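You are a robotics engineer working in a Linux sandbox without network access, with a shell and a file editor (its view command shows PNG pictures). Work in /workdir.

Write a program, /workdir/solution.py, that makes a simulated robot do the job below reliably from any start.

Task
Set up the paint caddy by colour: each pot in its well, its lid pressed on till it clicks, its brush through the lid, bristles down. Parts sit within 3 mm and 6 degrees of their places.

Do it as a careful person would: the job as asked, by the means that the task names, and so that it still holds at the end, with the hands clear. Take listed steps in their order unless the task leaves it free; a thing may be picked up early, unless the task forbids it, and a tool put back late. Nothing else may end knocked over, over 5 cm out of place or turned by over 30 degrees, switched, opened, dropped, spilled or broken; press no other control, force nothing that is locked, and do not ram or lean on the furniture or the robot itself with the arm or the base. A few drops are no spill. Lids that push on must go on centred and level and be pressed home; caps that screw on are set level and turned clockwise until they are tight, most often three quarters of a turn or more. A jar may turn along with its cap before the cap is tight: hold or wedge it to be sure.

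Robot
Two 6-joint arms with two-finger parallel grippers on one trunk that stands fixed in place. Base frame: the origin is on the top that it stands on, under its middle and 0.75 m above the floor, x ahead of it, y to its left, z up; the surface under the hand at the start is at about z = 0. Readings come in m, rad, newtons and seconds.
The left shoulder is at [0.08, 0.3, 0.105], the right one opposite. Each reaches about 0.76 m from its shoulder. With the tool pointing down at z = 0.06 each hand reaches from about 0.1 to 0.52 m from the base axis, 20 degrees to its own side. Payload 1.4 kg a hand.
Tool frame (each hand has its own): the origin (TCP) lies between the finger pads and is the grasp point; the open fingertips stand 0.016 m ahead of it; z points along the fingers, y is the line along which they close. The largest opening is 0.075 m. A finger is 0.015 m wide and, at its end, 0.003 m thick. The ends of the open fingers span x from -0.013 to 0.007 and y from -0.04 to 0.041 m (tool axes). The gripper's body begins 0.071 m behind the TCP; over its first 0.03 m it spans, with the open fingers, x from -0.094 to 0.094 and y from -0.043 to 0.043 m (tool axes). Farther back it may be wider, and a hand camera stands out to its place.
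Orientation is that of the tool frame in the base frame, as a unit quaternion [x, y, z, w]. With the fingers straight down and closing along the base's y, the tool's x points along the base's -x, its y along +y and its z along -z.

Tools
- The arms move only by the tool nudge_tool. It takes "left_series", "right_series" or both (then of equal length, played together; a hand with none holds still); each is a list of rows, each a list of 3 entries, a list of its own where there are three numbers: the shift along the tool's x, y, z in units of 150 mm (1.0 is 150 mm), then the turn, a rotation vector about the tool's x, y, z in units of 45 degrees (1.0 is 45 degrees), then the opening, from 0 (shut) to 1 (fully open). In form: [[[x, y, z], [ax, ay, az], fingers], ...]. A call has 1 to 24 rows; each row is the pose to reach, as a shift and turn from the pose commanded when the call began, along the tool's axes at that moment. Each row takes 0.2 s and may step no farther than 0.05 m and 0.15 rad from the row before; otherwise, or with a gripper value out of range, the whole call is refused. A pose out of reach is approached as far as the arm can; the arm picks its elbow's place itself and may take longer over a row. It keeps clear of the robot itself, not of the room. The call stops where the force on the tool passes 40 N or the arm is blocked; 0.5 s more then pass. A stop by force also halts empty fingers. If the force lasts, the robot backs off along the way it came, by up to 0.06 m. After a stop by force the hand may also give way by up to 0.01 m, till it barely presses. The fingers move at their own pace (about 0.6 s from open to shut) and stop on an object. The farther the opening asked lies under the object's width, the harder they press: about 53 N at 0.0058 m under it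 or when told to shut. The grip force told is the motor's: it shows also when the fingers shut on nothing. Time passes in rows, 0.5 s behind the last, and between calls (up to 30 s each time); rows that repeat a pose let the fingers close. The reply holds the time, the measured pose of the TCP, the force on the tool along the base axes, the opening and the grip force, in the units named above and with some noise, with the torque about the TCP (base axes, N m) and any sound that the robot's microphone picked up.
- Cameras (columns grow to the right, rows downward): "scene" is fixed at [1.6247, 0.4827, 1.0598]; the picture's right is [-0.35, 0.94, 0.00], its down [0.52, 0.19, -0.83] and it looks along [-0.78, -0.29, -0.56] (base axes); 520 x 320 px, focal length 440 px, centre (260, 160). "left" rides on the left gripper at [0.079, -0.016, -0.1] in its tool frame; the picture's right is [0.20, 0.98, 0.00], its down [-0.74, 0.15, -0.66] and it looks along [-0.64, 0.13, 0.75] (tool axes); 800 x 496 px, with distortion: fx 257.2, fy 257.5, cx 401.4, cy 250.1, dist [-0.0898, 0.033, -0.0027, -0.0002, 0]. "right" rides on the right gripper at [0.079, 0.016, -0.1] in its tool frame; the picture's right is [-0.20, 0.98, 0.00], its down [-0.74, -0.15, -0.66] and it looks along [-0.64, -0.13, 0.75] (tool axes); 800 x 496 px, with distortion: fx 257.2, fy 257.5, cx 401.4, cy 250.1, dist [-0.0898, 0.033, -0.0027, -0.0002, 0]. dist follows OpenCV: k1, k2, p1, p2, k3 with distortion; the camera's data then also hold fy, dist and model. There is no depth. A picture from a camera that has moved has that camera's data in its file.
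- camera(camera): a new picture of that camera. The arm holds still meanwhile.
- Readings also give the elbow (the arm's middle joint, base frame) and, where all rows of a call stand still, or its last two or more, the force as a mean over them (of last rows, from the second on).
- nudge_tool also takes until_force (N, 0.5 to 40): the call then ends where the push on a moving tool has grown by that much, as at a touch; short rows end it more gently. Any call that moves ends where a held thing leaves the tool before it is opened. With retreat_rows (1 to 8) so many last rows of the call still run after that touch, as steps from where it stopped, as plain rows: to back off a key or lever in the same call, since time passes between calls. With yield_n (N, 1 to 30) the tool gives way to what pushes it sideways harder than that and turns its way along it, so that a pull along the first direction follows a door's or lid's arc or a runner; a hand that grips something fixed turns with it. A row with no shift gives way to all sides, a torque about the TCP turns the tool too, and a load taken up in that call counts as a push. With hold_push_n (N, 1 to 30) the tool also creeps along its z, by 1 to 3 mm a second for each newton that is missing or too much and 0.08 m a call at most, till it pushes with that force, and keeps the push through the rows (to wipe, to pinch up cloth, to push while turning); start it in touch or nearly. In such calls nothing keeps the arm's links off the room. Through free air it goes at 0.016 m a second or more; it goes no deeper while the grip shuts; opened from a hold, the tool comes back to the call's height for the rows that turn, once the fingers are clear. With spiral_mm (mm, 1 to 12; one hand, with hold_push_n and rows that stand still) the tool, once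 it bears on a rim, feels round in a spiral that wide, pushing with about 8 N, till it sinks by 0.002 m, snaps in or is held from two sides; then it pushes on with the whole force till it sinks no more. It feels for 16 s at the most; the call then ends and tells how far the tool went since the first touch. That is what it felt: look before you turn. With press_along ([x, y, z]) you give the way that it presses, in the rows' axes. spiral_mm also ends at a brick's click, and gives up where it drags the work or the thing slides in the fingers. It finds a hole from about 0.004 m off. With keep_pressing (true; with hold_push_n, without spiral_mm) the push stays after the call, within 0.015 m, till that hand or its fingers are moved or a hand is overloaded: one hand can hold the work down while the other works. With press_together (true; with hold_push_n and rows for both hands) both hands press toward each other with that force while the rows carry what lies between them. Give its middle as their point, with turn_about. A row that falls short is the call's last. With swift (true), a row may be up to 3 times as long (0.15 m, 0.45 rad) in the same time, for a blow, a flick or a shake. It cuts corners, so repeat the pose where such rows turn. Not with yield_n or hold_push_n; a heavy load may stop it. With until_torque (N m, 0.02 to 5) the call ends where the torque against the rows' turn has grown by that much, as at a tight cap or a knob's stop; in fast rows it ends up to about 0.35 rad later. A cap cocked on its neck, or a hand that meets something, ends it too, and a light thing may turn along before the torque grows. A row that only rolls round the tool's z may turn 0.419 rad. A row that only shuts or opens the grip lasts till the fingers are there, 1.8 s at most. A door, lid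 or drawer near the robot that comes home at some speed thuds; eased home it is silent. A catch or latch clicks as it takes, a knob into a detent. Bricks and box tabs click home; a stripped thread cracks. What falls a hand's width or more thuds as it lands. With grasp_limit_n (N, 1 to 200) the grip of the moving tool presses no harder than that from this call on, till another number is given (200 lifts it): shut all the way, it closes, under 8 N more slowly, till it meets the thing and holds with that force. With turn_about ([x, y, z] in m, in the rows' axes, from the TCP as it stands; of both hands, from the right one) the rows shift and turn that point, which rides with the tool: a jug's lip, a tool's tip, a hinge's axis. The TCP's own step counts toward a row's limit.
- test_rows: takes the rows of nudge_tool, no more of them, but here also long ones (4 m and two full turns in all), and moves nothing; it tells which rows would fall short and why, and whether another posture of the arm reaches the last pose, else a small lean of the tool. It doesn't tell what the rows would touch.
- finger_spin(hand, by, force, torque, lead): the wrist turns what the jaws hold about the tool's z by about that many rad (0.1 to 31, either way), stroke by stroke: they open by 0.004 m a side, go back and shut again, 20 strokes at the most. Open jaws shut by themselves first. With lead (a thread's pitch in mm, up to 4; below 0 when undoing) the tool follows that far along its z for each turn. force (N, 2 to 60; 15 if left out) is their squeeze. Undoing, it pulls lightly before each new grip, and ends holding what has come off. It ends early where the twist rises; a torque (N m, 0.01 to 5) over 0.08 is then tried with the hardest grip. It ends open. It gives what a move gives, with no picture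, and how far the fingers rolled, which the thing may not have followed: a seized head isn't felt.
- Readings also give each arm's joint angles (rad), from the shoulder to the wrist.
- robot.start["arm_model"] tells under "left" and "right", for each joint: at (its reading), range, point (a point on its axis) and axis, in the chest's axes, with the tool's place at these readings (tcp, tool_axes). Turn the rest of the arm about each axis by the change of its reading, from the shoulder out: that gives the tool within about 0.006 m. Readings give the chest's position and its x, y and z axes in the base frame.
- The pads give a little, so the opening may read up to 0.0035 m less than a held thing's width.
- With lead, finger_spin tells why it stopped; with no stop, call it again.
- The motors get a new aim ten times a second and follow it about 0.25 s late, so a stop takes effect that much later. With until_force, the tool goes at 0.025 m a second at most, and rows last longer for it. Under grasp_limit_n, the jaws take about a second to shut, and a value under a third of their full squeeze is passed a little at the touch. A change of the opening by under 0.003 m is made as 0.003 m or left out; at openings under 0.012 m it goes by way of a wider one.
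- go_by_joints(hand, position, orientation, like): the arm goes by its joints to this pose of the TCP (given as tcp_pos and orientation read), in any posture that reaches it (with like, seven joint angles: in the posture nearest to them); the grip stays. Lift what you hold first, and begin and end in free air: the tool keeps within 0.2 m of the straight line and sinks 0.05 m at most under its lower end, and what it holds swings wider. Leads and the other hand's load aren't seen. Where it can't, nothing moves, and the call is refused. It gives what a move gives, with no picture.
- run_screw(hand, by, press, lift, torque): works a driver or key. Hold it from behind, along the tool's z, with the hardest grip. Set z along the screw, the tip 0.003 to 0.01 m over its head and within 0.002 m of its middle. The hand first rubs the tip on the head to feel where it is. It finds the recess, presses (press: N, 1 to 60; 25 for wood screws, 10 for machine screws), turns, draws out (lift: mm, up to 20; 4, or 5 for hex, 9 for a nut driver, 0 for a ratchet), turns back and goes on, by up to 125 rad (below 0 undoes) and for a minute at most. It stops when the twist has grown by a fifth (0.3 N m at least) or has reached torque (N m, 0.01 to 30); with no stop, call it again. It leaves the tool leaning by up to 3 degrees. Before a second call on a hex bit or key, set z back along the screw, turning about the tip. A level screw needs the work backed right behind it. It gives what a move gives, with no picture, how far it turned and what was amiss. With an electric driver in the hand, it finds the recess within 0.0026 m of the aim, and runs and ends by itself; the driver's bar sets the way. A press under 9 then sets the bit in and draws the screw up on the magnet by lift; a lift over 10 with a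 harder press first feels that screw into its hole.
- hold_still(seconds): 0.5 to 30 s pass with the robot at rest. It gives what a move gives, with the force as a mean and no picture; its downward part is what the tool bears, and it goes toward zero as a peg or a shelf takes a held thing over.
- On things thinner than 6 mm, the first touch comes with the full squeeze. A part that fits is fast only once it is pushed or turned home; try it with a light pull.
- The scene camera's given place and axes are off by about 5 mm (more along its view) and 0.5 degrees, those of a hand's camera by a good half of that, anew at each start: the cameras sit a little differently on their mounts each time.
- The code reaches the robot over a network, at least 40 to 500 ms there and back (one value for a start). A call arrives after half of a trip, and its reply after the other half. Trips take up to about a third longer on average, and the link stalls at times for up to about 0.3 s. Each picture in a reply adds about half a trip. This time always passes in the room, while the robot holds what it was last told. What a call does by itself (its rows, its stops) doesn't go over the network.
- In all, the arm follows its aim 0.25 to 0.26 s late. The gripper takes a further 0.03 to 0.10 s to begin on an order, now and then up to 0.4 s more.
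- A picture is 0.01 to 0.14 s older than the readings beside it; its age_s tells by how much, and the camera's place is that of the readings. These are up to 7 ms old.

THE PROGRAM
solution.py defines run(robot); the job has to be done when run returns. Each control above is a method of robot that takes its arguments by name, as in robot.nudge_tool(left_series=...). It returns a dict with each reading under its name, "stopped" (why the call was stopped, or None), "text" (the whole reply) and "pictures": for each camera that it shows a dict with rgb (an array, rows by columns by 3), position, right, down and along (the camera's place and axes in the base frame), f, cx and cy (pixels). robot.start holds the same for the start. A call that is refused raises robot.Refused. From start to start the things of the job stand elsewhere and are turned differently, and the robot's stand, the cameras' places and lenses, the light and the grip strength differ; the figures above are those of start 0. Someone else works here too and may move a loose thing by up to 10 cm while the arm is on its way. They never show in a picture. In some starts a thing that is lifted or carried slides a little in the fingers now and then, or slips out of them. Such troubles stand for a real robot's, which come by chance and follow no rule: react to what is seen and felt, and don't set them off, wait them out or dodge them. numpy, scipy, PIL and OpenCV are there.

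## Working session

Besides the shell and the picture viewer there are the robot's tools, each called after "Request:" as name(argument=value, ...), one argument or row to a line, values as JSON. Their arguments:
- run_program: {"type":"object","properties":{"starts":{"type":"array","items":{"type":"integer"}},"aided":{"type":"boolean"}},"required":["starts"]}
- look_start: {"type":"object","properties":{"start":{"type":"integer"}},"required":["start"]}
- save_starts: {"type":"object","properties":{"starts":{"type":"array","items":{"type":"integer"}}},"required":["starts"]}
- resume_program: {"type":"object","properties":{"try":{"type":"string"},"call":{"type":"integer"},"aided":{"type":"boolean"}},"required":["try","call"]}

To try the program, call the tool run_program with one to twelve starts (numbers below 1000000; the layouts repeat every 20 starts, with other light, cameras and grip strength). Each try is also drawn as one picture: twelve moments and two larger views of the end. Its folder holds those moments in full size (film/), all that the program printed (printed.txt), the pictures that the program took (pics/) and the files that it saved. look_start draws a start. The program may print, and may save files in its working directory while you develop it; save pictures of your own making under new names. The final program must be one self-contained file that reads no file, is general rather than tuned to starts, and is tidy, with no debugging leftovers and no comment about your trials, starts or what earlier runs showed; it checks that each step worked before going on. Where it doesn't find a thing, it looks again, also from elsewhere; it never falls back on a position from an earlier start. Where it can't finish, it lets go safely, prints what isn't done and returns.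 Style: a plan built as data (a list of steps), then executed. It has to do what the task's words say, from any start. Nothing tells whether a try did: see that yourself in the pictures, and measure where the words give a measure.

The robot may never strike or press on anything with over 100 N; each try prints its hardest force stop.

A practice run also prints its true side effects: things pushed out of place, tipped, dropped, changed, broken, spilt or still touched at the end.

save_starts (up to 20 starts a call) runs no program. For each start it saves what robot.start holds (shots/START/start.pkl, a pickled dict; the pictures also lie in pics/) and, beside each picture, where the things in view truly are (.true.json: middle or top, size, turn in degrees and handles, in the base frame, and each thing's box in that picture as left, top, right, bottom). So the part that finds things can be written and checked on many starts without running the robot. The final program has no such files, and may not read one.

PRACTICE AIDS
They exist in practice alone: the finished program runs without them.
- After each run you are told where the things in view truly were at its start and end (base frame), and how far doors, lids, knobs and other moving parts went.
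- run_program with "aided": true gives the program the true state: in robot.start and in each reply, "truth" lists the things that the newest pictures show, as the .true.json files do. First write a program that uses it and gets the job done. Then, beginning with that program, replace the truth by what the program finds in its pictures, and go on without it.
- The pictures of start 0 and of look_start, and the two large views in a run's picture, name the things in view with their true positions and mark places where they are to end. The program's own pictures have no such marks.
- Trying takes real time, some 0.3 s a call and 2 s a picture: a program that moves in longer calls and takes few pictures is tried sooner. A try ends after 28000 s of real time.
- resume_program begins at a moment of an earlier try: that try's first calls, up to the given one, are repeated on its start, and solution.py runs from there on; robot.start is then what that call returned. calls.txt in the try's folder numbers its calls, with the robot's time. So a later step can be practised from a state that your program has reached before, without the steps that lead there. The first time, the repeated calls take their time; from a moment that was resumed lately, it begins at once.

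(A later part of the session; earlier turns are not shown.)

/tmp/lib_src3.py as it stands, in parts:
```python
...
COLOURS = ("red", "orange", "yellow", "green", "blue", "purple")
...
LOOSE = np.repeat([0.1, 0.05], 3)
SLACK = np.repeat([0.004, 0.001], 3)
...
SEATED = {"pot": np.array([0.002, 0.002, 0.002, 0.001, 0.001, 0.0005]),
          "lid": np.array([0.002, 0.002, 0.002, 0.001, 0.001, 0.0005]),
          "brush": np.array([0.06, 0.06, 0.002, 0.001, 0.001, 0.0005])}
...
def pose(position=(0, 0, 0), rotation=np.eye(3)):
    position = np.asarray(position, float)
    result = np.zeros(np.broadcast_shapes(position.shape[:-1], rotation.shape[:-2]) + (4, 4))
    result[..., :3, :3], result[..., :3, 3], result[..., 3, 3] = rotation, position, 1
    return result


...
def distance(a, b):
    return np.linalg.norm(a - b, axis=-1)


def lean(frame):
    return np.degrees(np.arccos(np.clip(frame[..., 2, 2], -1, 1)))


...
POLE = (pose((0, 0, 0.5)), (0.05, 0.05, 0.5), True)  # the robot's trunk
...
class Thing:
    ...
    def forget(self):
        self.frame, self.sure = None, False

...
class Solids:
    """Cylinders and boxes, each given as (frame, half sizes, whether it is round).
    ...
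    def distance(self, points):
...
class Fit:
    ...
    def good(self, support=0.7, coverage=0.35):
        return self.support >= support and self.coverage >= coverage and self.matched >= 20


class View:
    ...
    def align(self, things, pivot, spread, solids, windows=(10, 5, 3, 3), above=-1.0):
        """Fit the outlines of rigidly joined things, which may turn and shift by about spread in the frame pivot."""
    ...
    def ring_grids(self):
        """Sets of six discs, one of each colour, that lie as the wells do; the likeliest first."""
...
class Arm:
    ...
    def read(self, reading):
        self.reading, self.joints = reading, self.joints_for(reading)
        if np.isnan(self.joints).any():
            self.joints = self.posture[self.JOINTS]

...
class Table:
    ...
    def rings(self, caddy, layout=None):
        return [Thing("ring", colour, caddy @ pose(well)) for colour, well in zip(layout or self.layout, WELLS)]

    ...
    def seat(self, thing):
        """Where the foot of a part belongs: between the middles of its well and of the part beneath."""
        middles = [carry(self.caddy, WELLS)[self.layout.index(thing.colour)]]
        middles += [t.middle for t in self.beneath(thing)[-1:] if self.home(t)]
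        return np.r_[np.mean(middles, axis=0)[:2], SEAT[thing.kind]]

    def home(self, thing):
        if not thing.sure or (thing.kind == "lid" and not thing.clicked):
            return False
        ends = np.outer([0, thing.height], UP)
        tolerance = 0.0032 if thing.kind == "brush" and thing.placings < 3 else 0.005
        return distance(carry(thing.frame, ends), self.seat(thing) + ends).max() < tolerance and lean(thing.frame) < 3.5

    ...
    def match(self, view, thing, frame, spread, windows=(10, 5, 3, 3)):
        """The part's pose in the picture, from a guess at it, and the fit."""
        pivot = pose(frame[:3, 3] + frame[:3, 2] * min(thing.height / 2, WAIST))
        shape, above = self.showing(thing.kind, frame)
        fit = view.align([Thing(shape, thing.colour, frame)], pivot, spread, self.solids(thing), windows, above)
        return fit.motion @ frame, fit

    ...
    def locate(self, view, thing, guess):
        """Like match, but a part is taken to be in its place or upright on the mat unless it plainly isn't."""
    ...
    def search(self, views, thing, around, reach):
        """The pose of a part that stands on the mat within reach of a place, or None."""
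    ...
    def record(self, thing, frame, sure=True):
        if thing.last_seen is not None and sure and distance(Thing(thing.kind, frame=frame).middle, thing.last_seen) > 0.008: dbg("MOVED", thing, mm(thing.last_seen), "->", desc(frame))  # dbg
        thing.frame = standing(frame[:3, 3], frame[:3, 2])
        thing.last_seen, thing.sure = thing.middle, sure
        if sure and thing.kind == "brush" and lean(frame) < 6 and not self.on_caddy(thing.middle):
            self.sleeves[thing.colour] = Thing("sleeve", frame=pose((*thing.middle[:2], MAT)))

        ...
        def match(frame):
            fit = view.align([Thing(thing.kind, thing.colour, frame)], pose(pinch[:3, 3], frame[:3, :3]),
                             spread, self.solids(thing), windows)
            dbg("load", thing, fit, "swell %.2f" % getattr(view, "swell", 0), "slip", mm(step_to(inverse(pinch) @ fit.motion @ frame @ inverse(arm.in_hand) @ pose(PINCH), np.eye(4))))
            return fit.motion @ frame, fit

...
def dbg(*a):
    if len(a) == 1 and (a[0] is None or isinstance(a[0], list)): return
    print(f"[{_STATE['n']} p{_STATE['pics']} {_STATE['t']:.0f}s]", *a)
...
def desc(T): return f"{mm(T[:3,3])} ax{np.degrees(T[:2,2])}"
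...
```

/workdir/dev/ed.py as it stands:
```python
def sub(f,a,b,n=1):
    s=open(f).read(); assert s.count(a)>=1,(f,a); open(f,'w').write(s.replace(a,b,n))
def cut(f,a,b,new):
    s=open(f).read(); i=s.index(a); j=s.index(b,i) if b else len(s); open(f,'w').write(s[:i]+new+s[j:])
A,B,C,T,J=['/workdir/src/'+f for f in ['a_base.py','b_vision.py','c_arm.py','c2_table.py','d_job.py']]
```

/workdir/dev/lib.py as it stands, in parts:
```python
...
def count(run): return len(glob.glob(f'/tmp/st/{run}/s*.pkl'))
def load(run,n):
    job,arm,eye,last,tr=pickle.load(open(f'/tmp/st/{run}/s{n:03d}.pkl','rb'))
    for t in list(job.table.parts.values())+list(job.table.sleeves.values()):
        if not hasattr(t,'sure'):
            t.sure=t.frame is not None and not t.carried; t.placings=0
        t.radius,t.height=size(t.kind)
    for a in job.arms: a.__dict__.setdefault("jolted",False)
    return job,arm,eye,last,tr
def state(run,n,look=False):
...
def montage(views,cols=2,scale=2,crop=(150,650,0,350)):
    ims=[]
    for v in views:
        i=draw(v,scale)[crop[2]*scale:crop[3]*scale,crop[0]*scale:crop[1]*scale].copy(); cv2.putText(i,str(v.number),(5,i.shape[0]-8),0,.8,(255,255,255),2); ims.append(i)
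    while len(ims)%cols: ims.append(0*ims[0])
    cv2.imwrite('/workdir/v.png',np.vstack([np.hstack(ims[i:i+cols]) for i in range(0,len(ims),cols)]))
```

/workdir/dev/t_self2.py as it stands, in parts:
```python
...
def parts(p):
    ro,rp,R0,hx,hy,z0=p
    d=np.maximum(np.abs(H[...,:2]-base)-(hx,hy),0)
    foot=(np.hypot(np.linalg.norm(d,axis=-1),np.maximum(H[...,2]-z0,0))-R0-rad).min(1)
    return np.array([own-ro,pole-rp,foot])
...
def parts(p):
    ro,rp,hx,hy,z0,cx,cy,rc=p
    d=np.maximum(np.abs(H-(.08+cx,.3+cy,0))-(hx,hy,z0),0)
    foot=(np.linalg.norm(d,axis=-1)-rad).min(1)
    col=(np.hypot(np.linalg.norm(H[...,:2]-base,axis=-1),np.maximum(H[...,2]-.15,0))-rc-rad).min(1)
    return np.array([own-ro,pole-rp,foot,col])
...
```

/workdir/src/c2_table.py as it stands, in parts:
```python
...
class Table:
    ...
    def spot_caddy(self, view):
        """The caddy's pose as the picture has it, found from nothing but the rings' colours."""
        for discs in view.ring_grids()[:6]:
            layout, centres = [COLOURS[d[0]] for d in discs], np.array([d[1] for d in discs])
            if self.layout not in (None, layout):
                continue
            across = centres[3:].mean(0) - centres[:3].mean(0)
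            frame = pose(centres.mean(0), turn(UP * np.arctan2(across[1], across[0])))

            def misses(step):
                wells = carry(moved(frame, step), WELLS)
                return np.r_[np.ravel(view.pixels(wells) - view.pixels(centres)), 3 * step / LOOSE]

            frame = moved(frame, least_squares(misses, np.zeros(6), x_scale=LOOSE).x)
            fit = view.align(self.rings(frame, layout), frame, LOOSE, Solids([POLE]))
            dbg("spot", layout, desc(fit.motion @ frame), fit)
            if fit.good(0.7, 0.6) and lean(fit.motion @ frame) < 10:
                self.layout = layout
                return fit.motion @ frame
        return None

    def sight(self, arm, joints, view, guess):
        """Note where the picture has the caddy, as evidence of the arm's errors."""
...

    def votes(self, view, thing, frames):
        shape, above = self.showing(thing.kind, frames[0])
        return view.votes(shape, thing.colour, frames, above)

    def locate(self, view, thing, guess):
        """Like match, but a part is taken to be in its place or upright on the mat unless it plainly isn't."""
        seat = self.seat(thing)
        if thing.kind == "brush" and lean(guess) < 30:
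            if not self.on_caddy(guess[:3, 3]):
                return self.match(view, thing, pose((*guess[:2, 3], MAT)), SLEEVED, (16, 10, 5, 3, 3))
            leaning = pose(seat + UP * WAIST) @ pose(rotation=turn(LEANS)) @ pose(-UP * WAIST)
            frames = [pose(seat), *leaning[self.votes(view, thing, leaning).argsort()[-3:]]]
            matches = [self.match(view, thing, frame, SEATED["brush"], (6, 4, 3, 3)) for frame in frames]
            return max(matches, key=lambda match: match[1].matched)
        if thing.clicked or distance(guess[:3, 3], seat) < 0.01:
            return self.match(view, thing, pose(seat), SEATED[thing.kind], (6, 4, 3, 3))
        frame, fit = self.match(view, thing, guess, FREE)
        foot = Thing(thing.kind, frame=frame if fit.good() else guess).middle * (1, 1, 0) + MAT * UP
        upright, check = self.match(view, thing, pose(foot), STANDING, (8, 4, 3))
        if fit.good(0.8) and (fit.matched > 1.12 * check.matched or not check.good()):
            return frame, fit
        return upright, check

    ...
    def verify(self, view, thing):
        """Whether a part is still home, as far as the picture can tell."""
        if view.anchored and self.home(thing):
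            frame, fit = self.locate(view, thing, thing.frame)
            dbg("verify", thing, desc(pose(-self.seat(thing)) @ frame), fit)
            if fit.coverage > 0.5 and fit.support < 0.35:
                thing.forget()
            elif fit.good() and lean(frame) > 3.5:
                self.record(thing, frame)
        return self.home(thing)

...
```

```bash
cd /workdir && export OMP_NUM_THREADS=1 && python3 - <<'EOF'
exec(open('dev/ed.py').read())
sub(T,'''            fit = view.align(self.rings(frame, layout), frame, LOOSE, Solids([POLE]))
            dbg("spot", layout, desc(fit.motion @ frame), fit)
            if fit.good(0.7, 0.6) and lean(fit.motion @ frame) < 10:
                self.layout = layout
                return fit.motion @ frame
''','''            fit = view.align(self.rings(frame, layout), frame, LOOSE, Solids([POLE]))
            frame = fit.motion @ frame
            each = [view.align([ring], frame, SLACK, Solids([POLE]), (3,)) for ring in self.rings(frame, layout)]
            dbg("spot", layout, desc(frame), fit, each)
            if fit.good(0.85, 0.6) and lean(frame) < 10 and all(ring.good(0.3, 0.3) for ring in each):
                self.layout = layout
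                return frame
''')
sub(T,'''        """The caddy's pose as the picture has it, found from nothing but the rings' colours."""
        for discs in view.ring_grids()[:6]:''','''        """The caddy's pose as the picture has it, found from nothing but the rings' colours.

        Lids may lie beside it as if they were a row of wells, so each ring has to match.
        """
        for discs in view.ring_grids()[:8]:''')
EOF
for s in 35 24 41 46 22 27 58; do echo == $s; grep -E "verify.*brush" runs/014_start$s/printed.txt | cut -c1-120; tail -3 runs/014_start$s/printed.txt | cut -c1-150; done
```

```text
== 35
[578 p94 753s] verify red brush [-0.1  0.2  0. ] ax[ 0.2 -0.2] <3 s1.00 c0.04>
[578 p94 753s] verify orange brush [-6.9 -3.7  1. ] ax[9.2 3.8] <55 s0.87 c0.83>
[578 p94 753s] verify yellow brush [ 2.3 -0.5 -0.1] ax[-2.9 -0.7] <58 s0.97 c0.79>
[578 p94 753s] verify green brush [-0.7  0.4  0. ] ax[0.2 0.1] <69 s1.00 c0.90>
[578 p94 753s] verify blue brush [0.3 0.4 0.1] ax[-0.3 -0.1] <46 s1.00 c0.60>
[578 p94 753s] verify purple brush [ 0.1 -0.1 -0. ] ax[-0.1 -0.4] <63 s1.00 c0.82>
[582 p96 760s] verify red brush [-0.1  0.1  0. ] ax[ 0.2 -0.2] <3 s1.00 c0.04>
[582 p96 760s] verify orange brush [-6.8 -4.6  0.4] ax[8.4 4.3] <66 s0.94 c0.92>
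[582 p96 760s] verify yellow brush [ 2.2 -0.1 -0.1] ax[-2.8 -0.9] <61 s1.00 c0.79>
[582 p96 760s] verify green brush [-0.3  0.6 -0. ] ax[-0.3 -0.2] <68 s1.00 c0.89>
[582 p96 760s] verify blue brush [5.6 4.5 0.7] ax[-6.7 -4.8] <30 s1.00 c0.39>
[582 p96 760s] verify purple brush [ 0.4 -0.4 -0. ] ax[-0.3 -0.2] <62 s1.00 c0.82>
[588 p99 770s] verify red brush [-0.1  0.1  0. ] ax[ 0.1 -0.1] <1 s1.00 c0.01>
[588 p99 770s] verify orange brush [-19.9  -8.9   4.7] ax[23.9 10. ] <59 s1.00 c0.81>
[588 p99 770s] verify yellow brush [ 2.1 -0.4 -0.1] ax[-2.7 -0.6] <58 s0.97 c0.79>
[588 p99 770s] verify green brush [-0.7  0.3 -0. ] ax[0.2 0.2] <69 s1.00 c0.90>
[588 p99 770s] verify blue brush [-0.2  0.2 -0.1] ax[-0.2 -0. ] <54 s1.00 c0.70>
[588 p99 770s] verify purple brush [ 0.2 -0.  -0. ] ax[-0.3 -0.4] <61 s0.97 c0.82>
[588 p99 770s] go right 2 [[290.0, -132.0, 204.0], [304.0, -416.0, 210.0]]
Not done: orange brush.
real 1527 cpu 86
== 24
[574 p94 814s] verify red brush [-0.1 -0.6 -0.2] ax[-0.   0.3] <70 s0.99 c0.92>
[574 p94 814s] verify orange brush [4.2 0.4 0.3] ax[-5.  -0.5] <30 s1.00 c0.39>
[574 p94 814s] verify yellow brush [ 2.5 -0.5 -0.1] ax[-3.3  0.3] <61 s1.00 c0.80>
[574 p94 814s] verify green brush [-0.2 -0.1 -0. ] ax[0.3 0.2] <67 s1.00 c0.87>
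[574 p94 814s] verify blue brush [ 0.2 -0.5 -0. ] ax[-0.  -0.1] <64 s0.98 c0.84>
[574 p94 814s] verify purple brush [ 1.9 -0.2 -0.1] ax[-2.3  0.8] <65 s1.00 c0.84>
[578 p96 822s] verify red brush [-0.4 -0.2 -0.2] ax[0.2 0.1] <66 s0.94 c0.91>
[578 p96 822s] verify orange brush [11.3  1.1  1.4] ax[-13.5  -1.1] <27 s1.00 c0.36>
[578 p96 822s] verify yellow brush [ 2.5 -0.2 -0. ] ax[-3.3  0.1] <51 s0.98 c0.68>
[578 p96 822s] verify green brush [-0.1  0.  -0. ] ax[0.2 0.1] <61 s0.91 c0.87>
[578 p96 822s] verify blue brush [ 0.1 -0.4 -0. ] ax[ 0.  -0.2] <62 s0.97 c0.84>
[578 p96 822s] verify purple brush [ 2.  -0.4 -0.1] ax[-2.4  0.9] <64 s1.00 c0.84>
[582 p98 835s] verify red brush [-0.9 -1.2 -0.3] ax[0.8 0.9] <70 s0.99 c0.92>
[582 p98 835s] verify orange brush [3.2 0.1 0.2] ax[-3.6 -0.2] <29 s1.00 c0.38>
[582 p98 835s] verify yellow brush [ 2.1 -0.8 -0.1] ax[-2.9  0.4] <66 s0.99 c0.88>
[582 p98 835s] verify green brush [-0.2 -0.1 -0. ] ax[0.3 0.3] <67 s1.00 c0.87>
[582 p98 835s] verify blue brush [ 0.2 -0.4 -0. ] ax[-0.1 -0.2] <62 s0.97 c0.84>
[582 p98 835s] verify purple brush [ 1.9 -0.2 -0.1] ax[-2.3  0.7] <63 s0.98 c0.84>
[582 p98 835s] go left 2 [[288.0, -30.0, 217.0], [305.0, 414.0, 210.0]]
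Not done: orange brush.
real 1583 cpu 92
== 41
[557 p93 757s] verify red brush [14.6 12.6  4.1] ax[-17.8 -15.3] <10 s1.00 c0.14>
[557 p93 757s] verify orange brush [-16.9  -7.    2.9] ax[20.1  7.8] <61 s1.00 c0.81>
[557 p93 757s] verify yellow brush [ 2.2  0.  -0.1] ax[-2.8 -0.7] <60 s1.00 c0.79>
[557 p93 757s] verify green brush [-0.6 -0.5  0. ] ax[0.8 0.8] <69 s1.00 c0.90>
[557 p93 757s] verify blue brush [ 0.4 -0.3 -0.1] ax[ 0.  -0.5] <62 s1.00 c0.81>
[557 p93 757s] verify purple brush [-0.  -0.6 -0. ] ax[ 0.2 -0.5] <63 s1.00 c0.82>
[559 p94 761s] verify red brush [15.8 13.1  4.7] ax[-19.2 -16.1] <11 s1.00 c0.15>
[559 p94 761s] verify yellow brush [ 2.1 -0.4 -0.1] ax[-2.7 -0.4] <60 s1.00 c0.79>
[559 p94 761s] verify green brush [-0.7 -0.5  0. ] ax[0.8 0.8] <69 s1.00 c0.90>
[559 p94 761s] verify blue brush [ 0.6 -0.6 -0.1] ax[-0.1 -0.3] <56 s1.00 c0.73>
[559 p94 761s] verify purple brush [-0.1 -0.5 -0. ] ax[ 0.2 -0.5] <58 s0.92 c0.82>
[561 p95 765s] verify red brush [15.3 13.3  4.6] ax[-18.7 -16.1] <11 s1.00 c0.15>
[561 p95 765s] verify yellow brush [ 2.2 -0.1 -0.1] ax[-2.8 -0.5] <60 s1.00 c0.79>
[561 p95 765s] verify green brush [-0.7 -0.3  0. ] ax[0.7 0.7] <69 s1.00 c0.90>
[561 p95 765s] verify blue brush [ 0.9 -0.5 -0. ] ax[-0.3 -0.4] <57 s1.00 c0.74>
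[561 p95 765s] verify purple brush [ 1.8 -0.3 -0. ] ax[-2.1 -0.7] <54 s0.86 c0.82>
[561 p95 765s] go right 2 [[293.0, -133.0, 210.0], [305.0, -416.0, 210.0]]
Not done: orange brush.
real 1454 cpu 81
== 46
[579 p94 953s] verify red brush [ 0.1 -0.2  0. ] ax[-0.5  0.8] <11 s1.00 c0.14>
[579 p94 953s] verify orange brush [-15.9  -6.9   3.5] ax[19.8  7.8] <53 s1.00 c0.73>
[579 p94 953s] verify yellow brush [2.5 0.1 0. ] ax[-3. -1.] <59 s1.00 c0.78>
[579 p94 953s] verify green brush [ 0.   0.2 -0. ] ax[ 0.  -0.2] <69 s1.00 c0.90>
[579 p94 953s] verify blue brush [ 0.4  0.6 -0.1] ax[-0.7 -0.6] <65 s1.00 c0.84>
[579 p94 953s] verify purple brush [ 1.8  0.  -0. ] ax[-2.4 -0.8] <57 s0.90 c0.82>
[581 p95 957s] verify red brush [ 0.2 -0.4  0. ] ax[-0.7  1. ] <10 s1.00 c0.13>
[581 p95 957s] verify yellow brush [2.7 0.1 0.1] ax[-3.1 -0.9] <59 s1.00 c0.78>
[581 p95 957s] verify green brush [-0.1  0.3 -0. ] ax[ 0.  -0.2] <69 s1.00 c0.90>
[581 p95 957s] verify blue brush [ 0.5  0.8 -0.1] ax[-0.8 -0.7] <65 s1.00 c0.84>
[581 p95 957s] verify purple brush [ 2.1  0.1 -0. ] ax[-2.6 -0.8] <58 s0.92 c0.82>
[583 p96 961s] verify red brush [16.3 12.7  4.8] ax[-20.1 -15.2] <12 s0.92 c0.17>
[583 p96 961s] verify yellow brush [ 2.4 -0.2 -0.1] ax[-3.1 -0.8] <58 s0.97 c0.79>
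[583 p96 961s] verify green brush [-0.1  0.3 -0. ] ax[ 0.  -0.2] <69 s1.00 c0.90>
[583 p96 961s] verify blue brush [ 0.4  0.9 -0.1] ax[-0.8 -0.7] <65 s1.00 c0.84>
[583 p96 961s] verify purple brush [ 0.  -0.4 -0. ] ax[ 0.1 -0.4] <61 s1.00 c0.79>
[583 p96 961s] go right 2 [[301.0, -125.0, 217.0], [305.0, -415.0, 210.0]]
Not done: orange brush.
real 1658 cpu 80
== 22
[564 p92 832s] verify red brush [-0.8 -0.6  0.1] ax[1.1 0.8] <64 s0.93 c0.90>
[564 p92 832s] verify orange brush [-0.4 -0.9 -0.1] ax[0.6 0.1] <63 s0.95 c0.87>
[564 p92 832s] verify yellow brush [ 1.8 -1.1 -0.1] ax[-2.4  0.4] <67 s1.00 c0.87>
[564 p92 832s] verify green brush [-1.2 -0.  -0. ] ax[0.7 0.9] <67 s1.00 c0.87>
[564 p92 832s] verify blue brush [-0.2 -0.6 -0. ] ax[0.6 0.2] <63 s1.00 c0.82>
[564 p92 832s] verify purple brush [ 0.4 -0.7 -0. ] ax[-0.7  0.1] <62 s1.00 c0.81>
[564 p92 832s] go left 2 [[328.0, -43.0, 214.0], [305.0, 414.0, 210.0]]
The caddy is set up.
real 1529 cpu 82
== 27
[561 p92 922s] verify red brush [-0.1 -0.1  0. ] ax[-0.1  0.5] <15 s1.00 c0.19>
[561 p92 922s] verify orange brush [-0.8 -0.4 -0.1] ax[ 1. -0.] <62 s0.98 c0.82>
[561 p92 922s] verify yellow brush [ 1.9  0.  -0.1] ax[-2.4 -0.3] <60 s1.00 c0.79>
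[561 p92 922s] verify green brush [-0.2 -0.7  0. ] ax[0.8 0.5] <69 s1.00 c0.90>
[561 p92 922s] verify blue brush [ 0.4 -0.1 -0.1] ax[-0.2 -0.5] <67 s1.00 c0.87>
[561 p92 922s] verify purple brush [2.5 0.2 0. ] ax[-2.9 -0.9] <53 s0.84 c0.82>
[561 p92 922s] go right 2 [[295.0, -119.0, 215.0], [304.0, -415.0, 209.0]]
The caddy is set up.
real 1611 cpu 73
== 58
[604 p101 814s] verify red brush [-0.9 -0.2  0. ] ax[ 0.6 -0.5] <66 s1.00 c0.87>
[604 p101 814s] verify orange brush [-0.4  0.1 -0.1] ax[ 0.3 -0.3] <65 s1.00 c0.84>
[604 p101 814s] verify yellow brush [-0.1 -1.3 -0. ] ax[0.6 0.7] <64 s0.98 c0.84>
[604 p101 814s] verify green brush [ 0.8 -1.2 -0.1] ax[-1.3  1. ] <63 s0.91 c0.90>
[604 p101 814s] verify blue brush [ 0.2 -0.2 -0. ] ax[-0.3  0.1] <55 s1.00 c0.71>
[604 p101 814s] verify purple brush [2.4 0.5 0.4] ax[-2.3 -0.3] <48 s1.00 c0.62>
[604 p101 814s] go left 2 [[173.0, 163.0, 205.0], [306.0, 414.0, 211.0]]
The caddy is set up.
real 1525 cpu 89
```

```bash
cd /workdir && export OMP_NUM_THREADS=1 && cat > /tmp/v1.py <<'EOF'
exec(open('/workdir/dev/lib.py').read())
vs=[]
for run,n in (('14_35',94),('14_24',94),('14_41',93),('14_46',94)):
    job,arm,v=state(run,n,True); v.drawn=[]; T=job.table
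    for c in COLOURS:
        t=T.parts['brush',c]
        f,fit=T.match(v,t,pose(T.seat(t)),SEATED['lid'],(4,3,3)); print(run,c,desc(pose(-T.seat(t))@f),fit)
    vs.append(v)
montage(vs,crop=(200,600,20,300))
EOF
python3 /tmp/v1.py
```

```text
14_35 red [ 0.1 -0.1  0. ] ax[ 0. -0.] <3 s1.00 c0.04>
14_35 orange [ 0.8 -0.7  0.3] ax[ 0. -0.] <38 s0.59 c0.83>
14_35 yellow [-1.4 -1.7 -1.1] ax[-0. -0.] <61 s1.00 c0.79>
14_35 green [-0.4  0.5  0.1] ax[ 0. -0.] <69 s1.00 c0.90>
14_35 blue [-0.3  0.2 -0.1] ax[-0.  0.] <46 s1.00 c0.60>
14_35 purple [ 0.  -0.8 -0.1] ax[ 0. -0.] <63 s1.00 c0.82>
14_24 red [-0.2 -0.  -0.2] ax[-0.  0.] <68 s0.99 c0.90>
14_24 orange [ 0.  -0.1 -0. ] ax[ 0. -0.] <23 s1.00 c0.30>
14_24 yellow [-1.6 -0.3 -1.1] ax[-0. -0.] <63 s1.00 c0.83>
14_24 green [0.2 0.2 0.1] ax[0. 0.] <67 s1.00 c0.87>
14_24 blue [ 0.1 -0.8 -0.1] ax[ 0. -0.] <64 s0.98 c0.84>
14_24 purple [-1.5  0.8 -0.9] ax[-0.  0.] <55 s0.85 c0.84>
14_41 red [ 0.3 -0.4  0. ] ax[ 0. -0.] <9 s1.00 c0.12>
14_41 orange [ 1.9 -0.2  1.3] ax[ 0. -0.] <50 s0.85 c0.77>
14_41 yellow [-1.4 -1.1 -1. ] ax[-0. -0.] <58 s0.97 c0.79>
14_41 green [0.3 0.4 0.3] ax[0. 0.] <69 s1.00 c0.90>
14_41 blue [ 0.5 -1.2 -0.2] ax[ 0. -0.] <60 s1.00 c0.78>
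14_41 purple [ 0.2 -1.5  0. ] ax[ 0.  -0.1] <62 s0.98 c0.82>
14_46 red [-0.6  0.8 -0. ] ax[-0.  0.] <11 s1.00 c0.14>
14_46 orange [ 0.7 -0.6  0.3] ax[ 0. -0.] <34 s0.72 c0.61>
14_46 yellow [-1.5 -1.7 -1.1] ax[-0. -0.] <54 s1.00 c0.71>
14_46 green [ 0.1 -0.1 -0.1] ax[ 0. -0.] <69 s1.00 c0.90>
14_46 blue [-0.6 -0.3 -0.4] ax[-0. -0.] <65 s1.00 c0.84>
14_46 purple [-0.  -1.2 -0.1] ax[ 0. -0.] <52 s1.00 c0.68>
```

View /workdir/v.png

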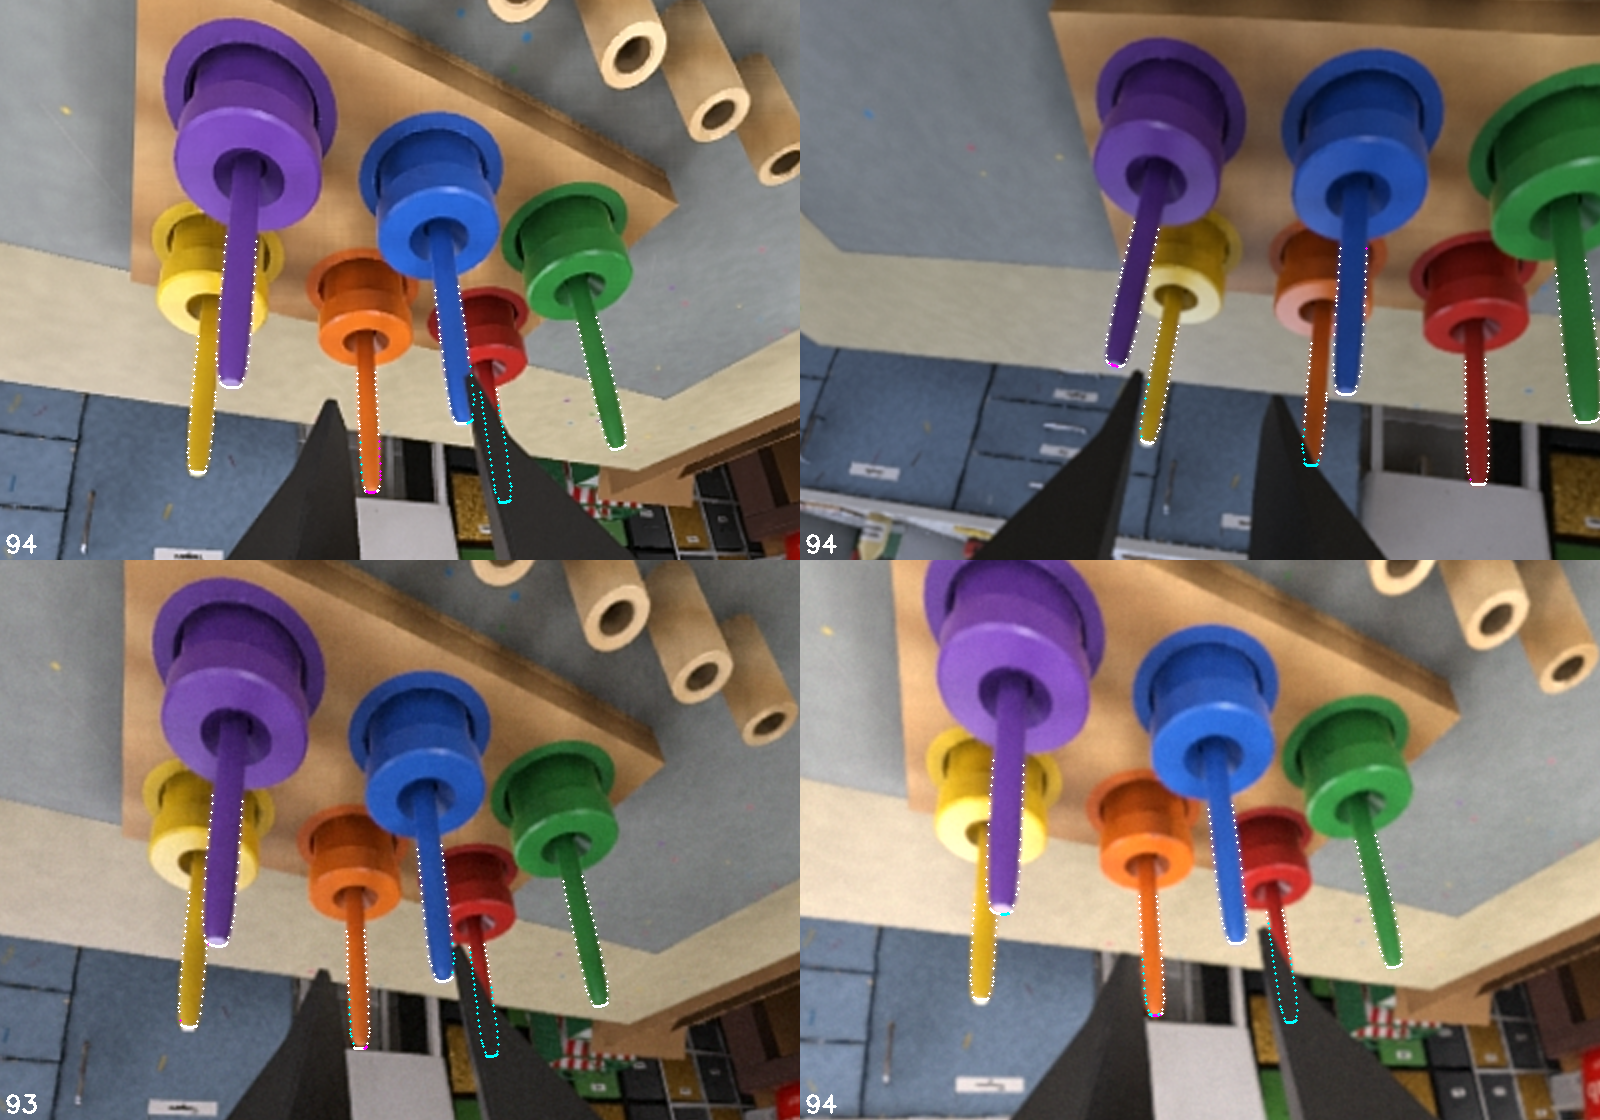

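```bash
cd /workdir && export OMP_NUM_THREADS=1 && python3 - <<'EOF'
exec(open('dev/ed.py').read())
sub(T,'''            frame, fit = self.locate(view, thing, thing.frame)
            dbg("verify", thing, desc(pose(-self.seat(thing)) @ frame), fit)
            if fit.coverage > 0.5 and fit.support < 0.35:
                thing.forget()
            elif fit.good() and lean(frame) > 3.5:
                self.record(thing, frame)
''','''            fit = self.settle(view, thing, pose(self.seat(thing)))[1]
            dbg("verify", thing, fit)
            if fit.coverage > 0.5 and fit.support < 0.35:
                thing.forget()
''')
sub(T,'''            matches = [self.match(view, thing, frame, SEATED["brush"], (6, 4, 3, 3)) for frame in frames]
            return max(matches, key=lambda match: match[1].matched)
        if thing.clicked or distance(guess[:3, 3], seat) < 0.01:
            return self.match(view, thing, pose(seat), SEATED[thing.kind], (6, 4, 3, 3))
''','''            return max((self.settle(view, thing, frame) for frame in frames), key=lambda match: match[1].matched)
        if thing.clicked or distance(guess[:3, 3], seat) < 0.01:
            return self.settle(view, thing, pose(seat))
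''')
sub(T,'''    def votes(self, view, thing, frames):''','''    def settle(self, view, thing, frame):
        """Like match, for a part that sits in its place."""
        return self.match(view, thing, frame, SEATED[thing.kind], (6, 4, 3, 3))

    def votes(self, view, thing, frames):''')
EOF
cat > dev/t_verify.py <<'EOF'
exec(open('/workdir/dev/lib.py').read())
for run in sys.argv[1:]:
    N=count(run)
    for n in range(N-8,N+1):
        job,arm,eye,last,tr=load(run,n)
        if arm.held or sum(job.table.home(t) for t in job.table.parts.values())<17: continue
        job,arm,v=state(run,n,True); T=job.table
        out=[]
        for c in COLOURS:
            t=T.parts['brush',c]; fit=T.settle(v,t,pose(T.seat(t)))[1]
            out.append('%s %.2f/%.2f'%(c[0],fit.support,fit.coverage))
        print(run,n,v.anchored,*out,sep='  ')
EOF
python3 dev/t_verify.py 14_35 14_24 14_41 14_46 14_22 14_27 14_58 13_28 13_32 13_34 13_36 12_5 12_9 12_13 12_18;  python3 dev/t_survey.py 14_35 14_24 14_41 14_46 14_22 14_27 14_58 14_30 13_30
```

```text
14_35  93  True  r 0.91/0.87  o 0.84/0.83  y 0.00/0.00  g 1.00/0.79  b 0.98/0.69  p 0.00/0.00
14_35  94  True  r 1.00/0.04  o 0.87/0.78  y 0.97/0.79  g 1.00/0.90  b 0.98/0.60  p 1.00/0.82
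14_35  95  True  r 1.00/0.82  o 1.00/0.77  y 0.95/0.77  g 0.82/0.49  b 0.00/0.00  p 0.00/0.00
14_35  96  True  r 1.00/0.04  o 0.96/0.89  y 1.00/0.79  g 1.00/0.89  b 1.00/0.34  p 1.00/0.82
14_35  98  True  r 0.94/0.67  o 0.80/0.90  y 0.97/0.79  g 1.00/0.87  b 1.00/0.82  p 1.00/0.79
14_35  99  True  r 1.00/0.01  o 1.00/0.69  y 0.97/0.79  g 1.00/0.90  b 1.00/0.68  p 0.97/0.82
14_24  93  True  r 1.00/0.45  o 0.91/0.90  y 1.00/0.77  g 1.00/0.79  b 1.00/0.84  p 1.00/0.89
14_24  94  True  r 0.99/0.90  o 1.00/0.30  y 1.00/0.80  g 1.00/0.87  b 0.98/0.84  p 1.00/0.84
14_24  95  True  r 0.92/0.82  o 1.00/0.84  y 0.94/0.90  g 0.00/0.00  b 0.93/0.53  p 0.92/0.78
14_24  96  True  r 0.94/0.90  o 1.00/0.30  y 0.98/0.68  g 0.91/0.87  b 0.97/0.84  p 1.00/0.84
14_24  97  True  r 0.96/0.29  o 1.00/0.84  y 1.00/0.78  g 0.00/0.00  b 0.89/0.82  p 0.90/0.78
14_24  98  True  r 0.96/0.90  o 1.00/0.34  y 0.99/0.88  g 1.00/0.87  b 0.97/0.84  p 0.98/0.84
14_41  88  True  r 0.99/0.95  o 1.00/0.30  y 1.00/0.92  g 0.00/0.51  b 0.99/0.92  p 1.00/0.88
14_41  92  True  r 0.90/0.87  o 0.86/0.83  y 0.00/0.00  g 1.00/0.79  b 0.95/0.74  p 0.00/0.00
14_41  93  True  r 1.00/0.12  o 0.98/0.78  y 1.00/0.79  g 1.00/0.90  b 1.00/0.78  p 1.00/0.82
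14_41  94  True  r 1.00/0.12  o 0.98/0.78  y 1.00/0.79  g 1.00/0.90  b 1.00/0.70  p 0.92/0.82
14_41  95  True  r 1.00/0.12  o 1.00/0.83  y 1.00/0.79  g 1.00/0.90  b 1.00/0.74  p 0.78/0.84
14_46  89  True  r 0.70/0.95  o 1.00/0.23  y 1.00/0.92  g 0.00/0.64  b 0.99/0.91  p 1.00/0.90
14_46  93  True  r 0.97/0.87  o 0.89/0.69  y 0.00/0.00  g 1.00/0.79  b 0.94/0.69  p 0.00/0.00
14_46  94  True  r 1.00/0.14  o 0.94/0.66  y 1.00/0.71  g 1.00/0.90  b 1.00/0.84  p 0.90/0.82
14_46  95  True  r 1.00/0.13  o 0.93/0.70  y 1.00/0.71  g 1.00/0.90  b 1.00/0.84  p 0.87/0.82
14_46  96  True  r 1.00/0.14  o 0.96/0.74  y 0.97/0.79  g 1.00/0.90  b 1.00/0.84  p 1.00/0.79
14_22  87  True  r 0.00/0.00  o 0.96/0.60  y 1.00/0.92  g 0.00/0.00  b 0.70/0.74  p 1.00/0.87
14_22  91  True  r 1.00/0.43  o 0.88/0.68  y 1.00/0.75  g 1.00/0.79  b 1.00/0.84  p 1.00/0.90
14_22  92  True  r 0.93/0.90  o 0.94/0.87  y 1.00/0.87  g 1.00/0.87  b 1.00/0.82  p 1.00/0.81
14_27  87  True  r 1.00/0.78  o 0.16/0.42  y 1.00/0.51  g 0.00/0.68  b 1.00/0.90  p 0.93/0.90
14_27  91  True  r 0.88/0.87  o 0.95/0.84  y 0.00/0.00  g 1.00/0.79  b 0.94/0.69  p 0.00/0.00
14_27  92  True  r 1.00/0.19  o 0.97/0.82  y 1.00/0.79  g 1.00/0.90  b 1.00/0.84  p 0.73/0.82
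14_58  96  False  r 0.00/0.00  o 0.00/0.00  y 0.00/0.00  g 0.00/0.00  b 1.00/0.32  p 0.00/0.00
14_58  100  True  r 1.00/0.88  o 0.98/0.84  y 0.95/0.77  g 1.00/0.86  b 1.00/0.30  p 1.00/0.39
14_58  101  True  r 1.00/0.87  o 1.00/0.82  y 0.98/0.84  g 0.91/0.90  b 1.00/0.71  p 0.90/0.66
13_28  65  True  r 1.00/0.54  o 0.96/0.87  y 0.87/0.83  g 0.00/0.84  b 1.00/0.79  p 0.92/0.77
13_28  66  True  r 0.63/0.95  o 1.00/0.29  y 0.94/0.92  g 0.02/0.54  b 0.99/0.89  p 0.97/0.90
13_28  68  True  r 0.90/0.87  o 0.85/0.84  y 0.00/0.00  g 1.00/0.79  b 0.91/0.70  p 0.00/0.00
13_28  69  True  r 0.00/0.00  o 0.99/0.87  y 0.94/0.81  g 1.00/0.87  b 1.00/0.82  p 1.00/0.79
13_32  66  True  r 1.00/0.87  o 1.00/0.87  y 1.00/0.83  g 0.00/0.87  b 0.98/0.79  p 0.96/0.69
13_32  69  True  r 1.00/0.88  o 1.00/0.87  y 0.95/0.83  g 0.00/0.87  b 0.97/0.79  p 0.94/0.69
13_32  70  True  r 1.00/0.12  o 0.93/0.95  y 0.98/0.54  g 0.01/0.95  b 1.00/0.89  p 1.00/0.87
13_32  72  True  r 0.93/0.87  o 0.97/0.81  y 0.00/0.00  g 1.00/0.82  b 0.88/0.51  p 0.00/0.00
13_32  73  True  r 0.97/0.49  o 1.00/0.25  y 1.00/0.89  g 1.00/0.84  b 1.00/0.84  p 1.00/0.87
13_34  72  True  r 1.00/0.55  o 0.91/0.87  y 0.86/0.87  g 0.00/0.84  b 1.00/0.79  p 0.97/0.77
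13_34  73  True  r 0.91/0.70  o 1.00/0.58  y 1.00/0.21  g 0.37/0.75  b 1.00/0.92  p 0.90/0.90
13_34  75  True  r 0.96/0.87  o 0.95/0.79  y 0.00/0.00  g 1.00/0.79  b 0.93/0.74  p 0.00/0.00
13_34  76  True  r 1.00/0.10  o 0.99/0.88  y 1.00/0.79  g 1.00/0.90  b 1.00/0.78  p 1.00/0.82
13_36  64  True  r 1.00/0.36  o 0.91/0.87  y 0.91/0.87  g 0.00/0.84  b 1.00/0.77  p 0.97/0.75
13_36  65  True  r 1.00/0.76  o 0.96/0.71  y 1.00/0.17  g 0.31/0.71  b 0.99/0.92  p 0.91/0.88
13_36  69  True  r 0.94/0.84  o 0.82/0.84  y 0.00/0.05  g 1.00/0.77  b 0.95/0.72  p 0.00/0.00
13_36  70  True  r 1.00/0.81  o 1.00/0.89  y 0.99/0.89  g 1.00/0.82  b 0.86/0.84  p 1.00/0.87
12_5  76  True  r 1.00/0.87  o 1.00/0.64  y 0.99/0.87  g 0.00/0.84  b 1.00/0.79  p 0.98/0.79
12_5  77  True  r 0.89/0.92  o 1.00/0.92  y 1.00/0.10  g 0.04/0.70  b 0.97/0.89  p 1.00/0.87
12_5  80  True  r 0.96/0.87  o 0.99/0.87  y 0.71/0.87  g 1.00/0.79  b 0.97/0.77  p 0.00/0.00
12_5  81  True  r 1.00/0.53  o 0.88/0.84  y 1.00/0.84  g 1.00/0.82  b 1.00/0.61  p 1.00/0.77
12_9  68  True  r 0.88/0.87  o 0.95/0.83  y 0.00/0.00  g 1.00/0.79  b 1.00/0.73  p 0.00/0.00
12_9  72  True  r 0.91/0.87  o 0.97/0.83  y 0.00/0.00  g 1.00/0.79  b 0.98/0.74  p 0.00/0.00
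12_9  73  True  r 1.00/0.22  o 1.00/0.88  y 1.00/0.74  g 1.00/0.90  b 1.00/0.70  p 0.77/0.84
12_13  72  True  r 0.98/0.58  o 0.97/0.40  y 0.91/0.87  g 0.00/0.84  b 0.95/0.77  p 1.00/0.77
12_13  75  True  r 1.00/0.64  o 1.00/0.42  y 0.96/0.87  g 0.00/0.84  b 1.00/0.77  p 1.00/0.77
12_13  76  True  r 1.00/0.92  o 0.87/0.82  y 0.99/0.92  g 0.34/0.89  b 0.97/0.89  p 0.92/0.79
12_13  78  True  r 1.00/0.84  o 0.86/0.84  y 0.00/0.00  g 1.00/0.77  b 0.96/0.73  p 0.00/0.00
12_13  79  True  r 1.00/0.87  o 1.00/0.08  y 1.00/0.12  g 1.00/0.84  b 0.97/0.77  p 1.00/0.71
12_18  69  True  r 1.00/0.84  o 0.97/0.77  y 0.00/0.00  g 1.00/0.87  b 1.00/0.84  p 0.82/0.84
12_18  72  True  r 1.00/0.84  o 1.00/0.77  y 0.00/0.00  g 1.00/0.90  b 1.00/0.84  p 0.83/0.84
12_18  73  False  r 0.00/0.00  o 0.00/0.00  y 0.00/0.00  g 0.00/0.00  b 0.00/0.00  p 0.00/0.00
12_18  75  True  r 1.00/0.87  o 0.98/0.82  y 0.91/0.74  g 1.00/0.87  b 1.00/0.34  p 1.00/0.39
12_18  76  True  r 1.00/0.87  o 1.00/0.82  y 1.00/0.82  g 0.88/0.90  b 1.00/0.71  p 1.00/0.56
14_35  13  pot   2   2   2   2   0   2  lid   0   2   3   1   3  86  brush   2   2   0   1   3   2
14_24  15  pot   1   1   1   0   2   2  lid   1   1   4   2   2  93  brush   4   3   4   3   3   4
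14_41  13  pot   3   2   4   2   3   1  lid   1   1   4   2  78 119  brush   1   2   2   2   2   1
14_46  13  pot   1   2   4   1   2   2  lid   1   1   2   1   1   1  brush   1   3   1   1   4   4
14_22  13  pot   1   1   1   1   1   1  lid   1   1   1   2 146  84  brush   1   2   2   0   1   1
14_27  13  pot  12   2   3   2   2   1  lid   0   1   3   1   1  88  brush   1   3   2   0   3   2
14_58  12  pot   2   2  --   1   2   0  lid   1  --   2   1 128  85  brush   4   1   2   3   2   1
diverged
14_30  11  pot  --  --  --  --  --  --  lid  --  --  --  --  --  --  brush  --  --  --  --  --  --
13_30  13  pot   0   2   3   0   2   1  lid   1   2   2   3 164  85  brush   0   2   3   4   2   1
```

```bash
cd /workdir && grep -E "left the tool|isn't in the fingers" runs/0{09,10,11,12,13,14}*/printed.txt | grep -v REPLY | cut -c1-200; cat dev/sum.sh; ls runs/014_start22 | head -30; head -5 runs/014_start22/calls.txt | cut -c1-300
```

```text
runs/010_start11/printed.txt:orange lid: the right arm was stopped: stopped in row 6 (right hand): the held thing left the tool; the commanded pose is now the measured one
runs/010_start18/printed.txt:yellow lid: the left arm was stopped: stopped in row 6 (left hand): the held thing left the tool; the commanded pose is now the measured one
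runs/013_start39/printed.txt:blue lid: the right arm was stopped: stopped in row 6 (right hand): the held thing left the tool; the commanded pose is now the measured one
runs/014_start30/printed.txt:red lid: it isn't in the fingers
runs/014_start30/printed.txt:red lid: it isn't in the fingers
runs/014_start30/printed.txt:red lid: it isn't in the fingers
runs/014_start58/printed.txt:blue lid: the left arm was stopped: stopped in row 10 (left hand): the held thing left the tool; the commanded pose is now the measured one
#!/bin/bash
# sum.sh RUN: the notable lines
for d in /workdir/runs/$1*; do echo "== $d"; grep -v "   sink\|gap \|sight \|search \| go \|glide\|   turn\|CHECK\|load \|press \|check \|inspect \|hover \|choose .*\]$\| pick \|heard: snap\|mount\| spot \|left [-0-9.]* [a-z]* [a-z]* $\|True home True" $d/printed.txt | cut -c1-${2:-150}; grep relay $d/printed.txt | cut -c1-150; done
calls.txt
ck_0059.pkl
ck_0084.pkl
ck_0109.pkl
ck_0137.pkl
ck_0164.pkl
ck_0191.pkl
ck_0220.pkl
ck_0247.pkl
ck_0279.pkl
ck_0306.pkl
ck_0335.pkl
ck_0367.pkl
ck_0400.pkl
ck_0432.pkl
ck_0466.pkl
ck_0500.pkl
ck_0531.pkl
ck_0562.pkl
film
film.png
log.pkl
pics
printed.txt
solution.py
1 1.0 s go_by_joints
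2 3.3 s nudge_tool
3 4.3 s go_by_joints
4 6.3 s nudge_tool
5 8.5 s nudge_tool
```

```bash
cd /workdir && for f in runs/0{09,10,12,13,14}*/printed.txt; do echo "$f: $(grep -E '^\[.*\] load' $f | python3 -c "
import sys,re,numpy as np
o=[]
for l in sys.stdin:
    m=re.search(r'load (\w+) (\w+).*slip \[(.*)\]',l)
    if not m: continue
    try: v=np.array(re.findall(r'-?[\d.]+(?:e[-+]\d+)?',m[3]),float)
    except: continue
    if len(v)==6 and (abs(v[1])>90 or np.abs(v[3:]).max()>3.5): o.append('%s %s %s'%(m[1],m[2],v[[1,3,5]]))
print(' | '.join(o[:6]))
")"; done 2>&1 | cut -c1-330
```

```text
runs/009_start0/printed.txt: 
runs/009_start3/printed.txt: yellow lid [-505.4    3.    16.6] | yellow lid [-531.5    2.7   17.7] | yellow lid [-540.8    4.2   16.1]
runs/010_start1/printed.txt: yellow lid [218.9  -0.7   4.9] | blue brush [27.2 -0.3 -3.6]
runs/010_start11/printed.txt: blue brush [22.2 -0.  -3.8]
runs/010_start18/printed.txt: green pot [ 6.5 -0.5 -4. ] | yellow pot [36.7 -1.4  4.9] | yellow lid [-5.30e+02  3.00e-01  2.25e+01] | yellow lid [327.1  11.9  23.8] | yellow lid [263.   13.6  24.5] | yellow lid [211.6  -0.4  -0.8]
runs/010_start6/printed.txt: yellow lid [-895.3   -1.8   24.3] | yellow lid [177.   -2.    6.9] | yellow lid [-8.512e+02 -1.000e-01  2.270e+01]
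runs/012_start13/printed.txt: orange pot [10.3 -1.9 -3.9] | yellow lid [-444.8    5.8   15.4] | yellow lid [187.4  -1.7   7.5] | yellow lid [186.2  -1.8   7.5]
runs/012_start18/printed.txt: red pot [-91.4   1.5  -3.4] | yellow lid [190.6  -1.1   7.1] | yellow lid [188.3  -1.1   7.2] | yellow lid [-965.4   -1.1   27.3]
runs/012_start5/printed.txt: yellow lid [183.9  -1.    5.4] | yellow lid [172.4  -2.    7.4] | yellow lid [180.9  -1.1   5.5] | yellow lid [161.   -2.5   8.3] | yellow lid [181.7  -1.1   5.5] | yellow lid [161.1  -2.5   8.3]
runs/012_start9/printed.txt: red pot [11.9  0.3  3.6] | green brush [25.9  0.5 -3.8] | green brush [40.5  0.8 -5.9] | green brush [-21.    0.1   4.6]
runs/013_start28/printed.txt: yellow lid [151.6  -1.5   5.8]
runs/013_start30/printed.txt: orange brush [18.3  1.1 -3.6] | purple brush [42.5  5.4  0.5] | blue brush [-39.6   0.4   3.7]
runs/013_start32/printed.txt: 
runs/013_start34/printed.txt: 
runs/013_start35/printed.txt: yellow lid [176.7  -1.9   5.6] | yellow lid [-851.4    1.7   20.5] | yellow lid [-855.8    1.6   20.6] | yellow lid [-854.2    1.7   20.5] | yellow lid [-859.1    1.6   20.8] | yellow lid [-857.3    1.6   20.8]
runs/013_start36/printed.txt: orange pot [41.4 -3.1  6.7] | green brush [-34.7   1.    6.4] | green brush [-30.4   1.1   4.5]
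runs/013_start37/printed.txt: purple lid [-516.7    7.2   16.9] | green brush [-27.4   0.9   5.3]
runs/013_start39/printed.txt: 
runs/014_start22/printed.txt: 
runs/014_start24/printed.txt: 
runs/014_start27/printed.txt: 
runs/014_start30/printed.txt: yellow lid [124.   -1.    4.8]
runs/014_start35/printed.txt: yellow lid [-938.3   -4.9   26.1]
runs/014_start41/printed.txt: 
runs/014_start46/printed.txt: yellow lid [-481.6   -0.7   22.6]
runs/014_start58/printed.txt: 
```

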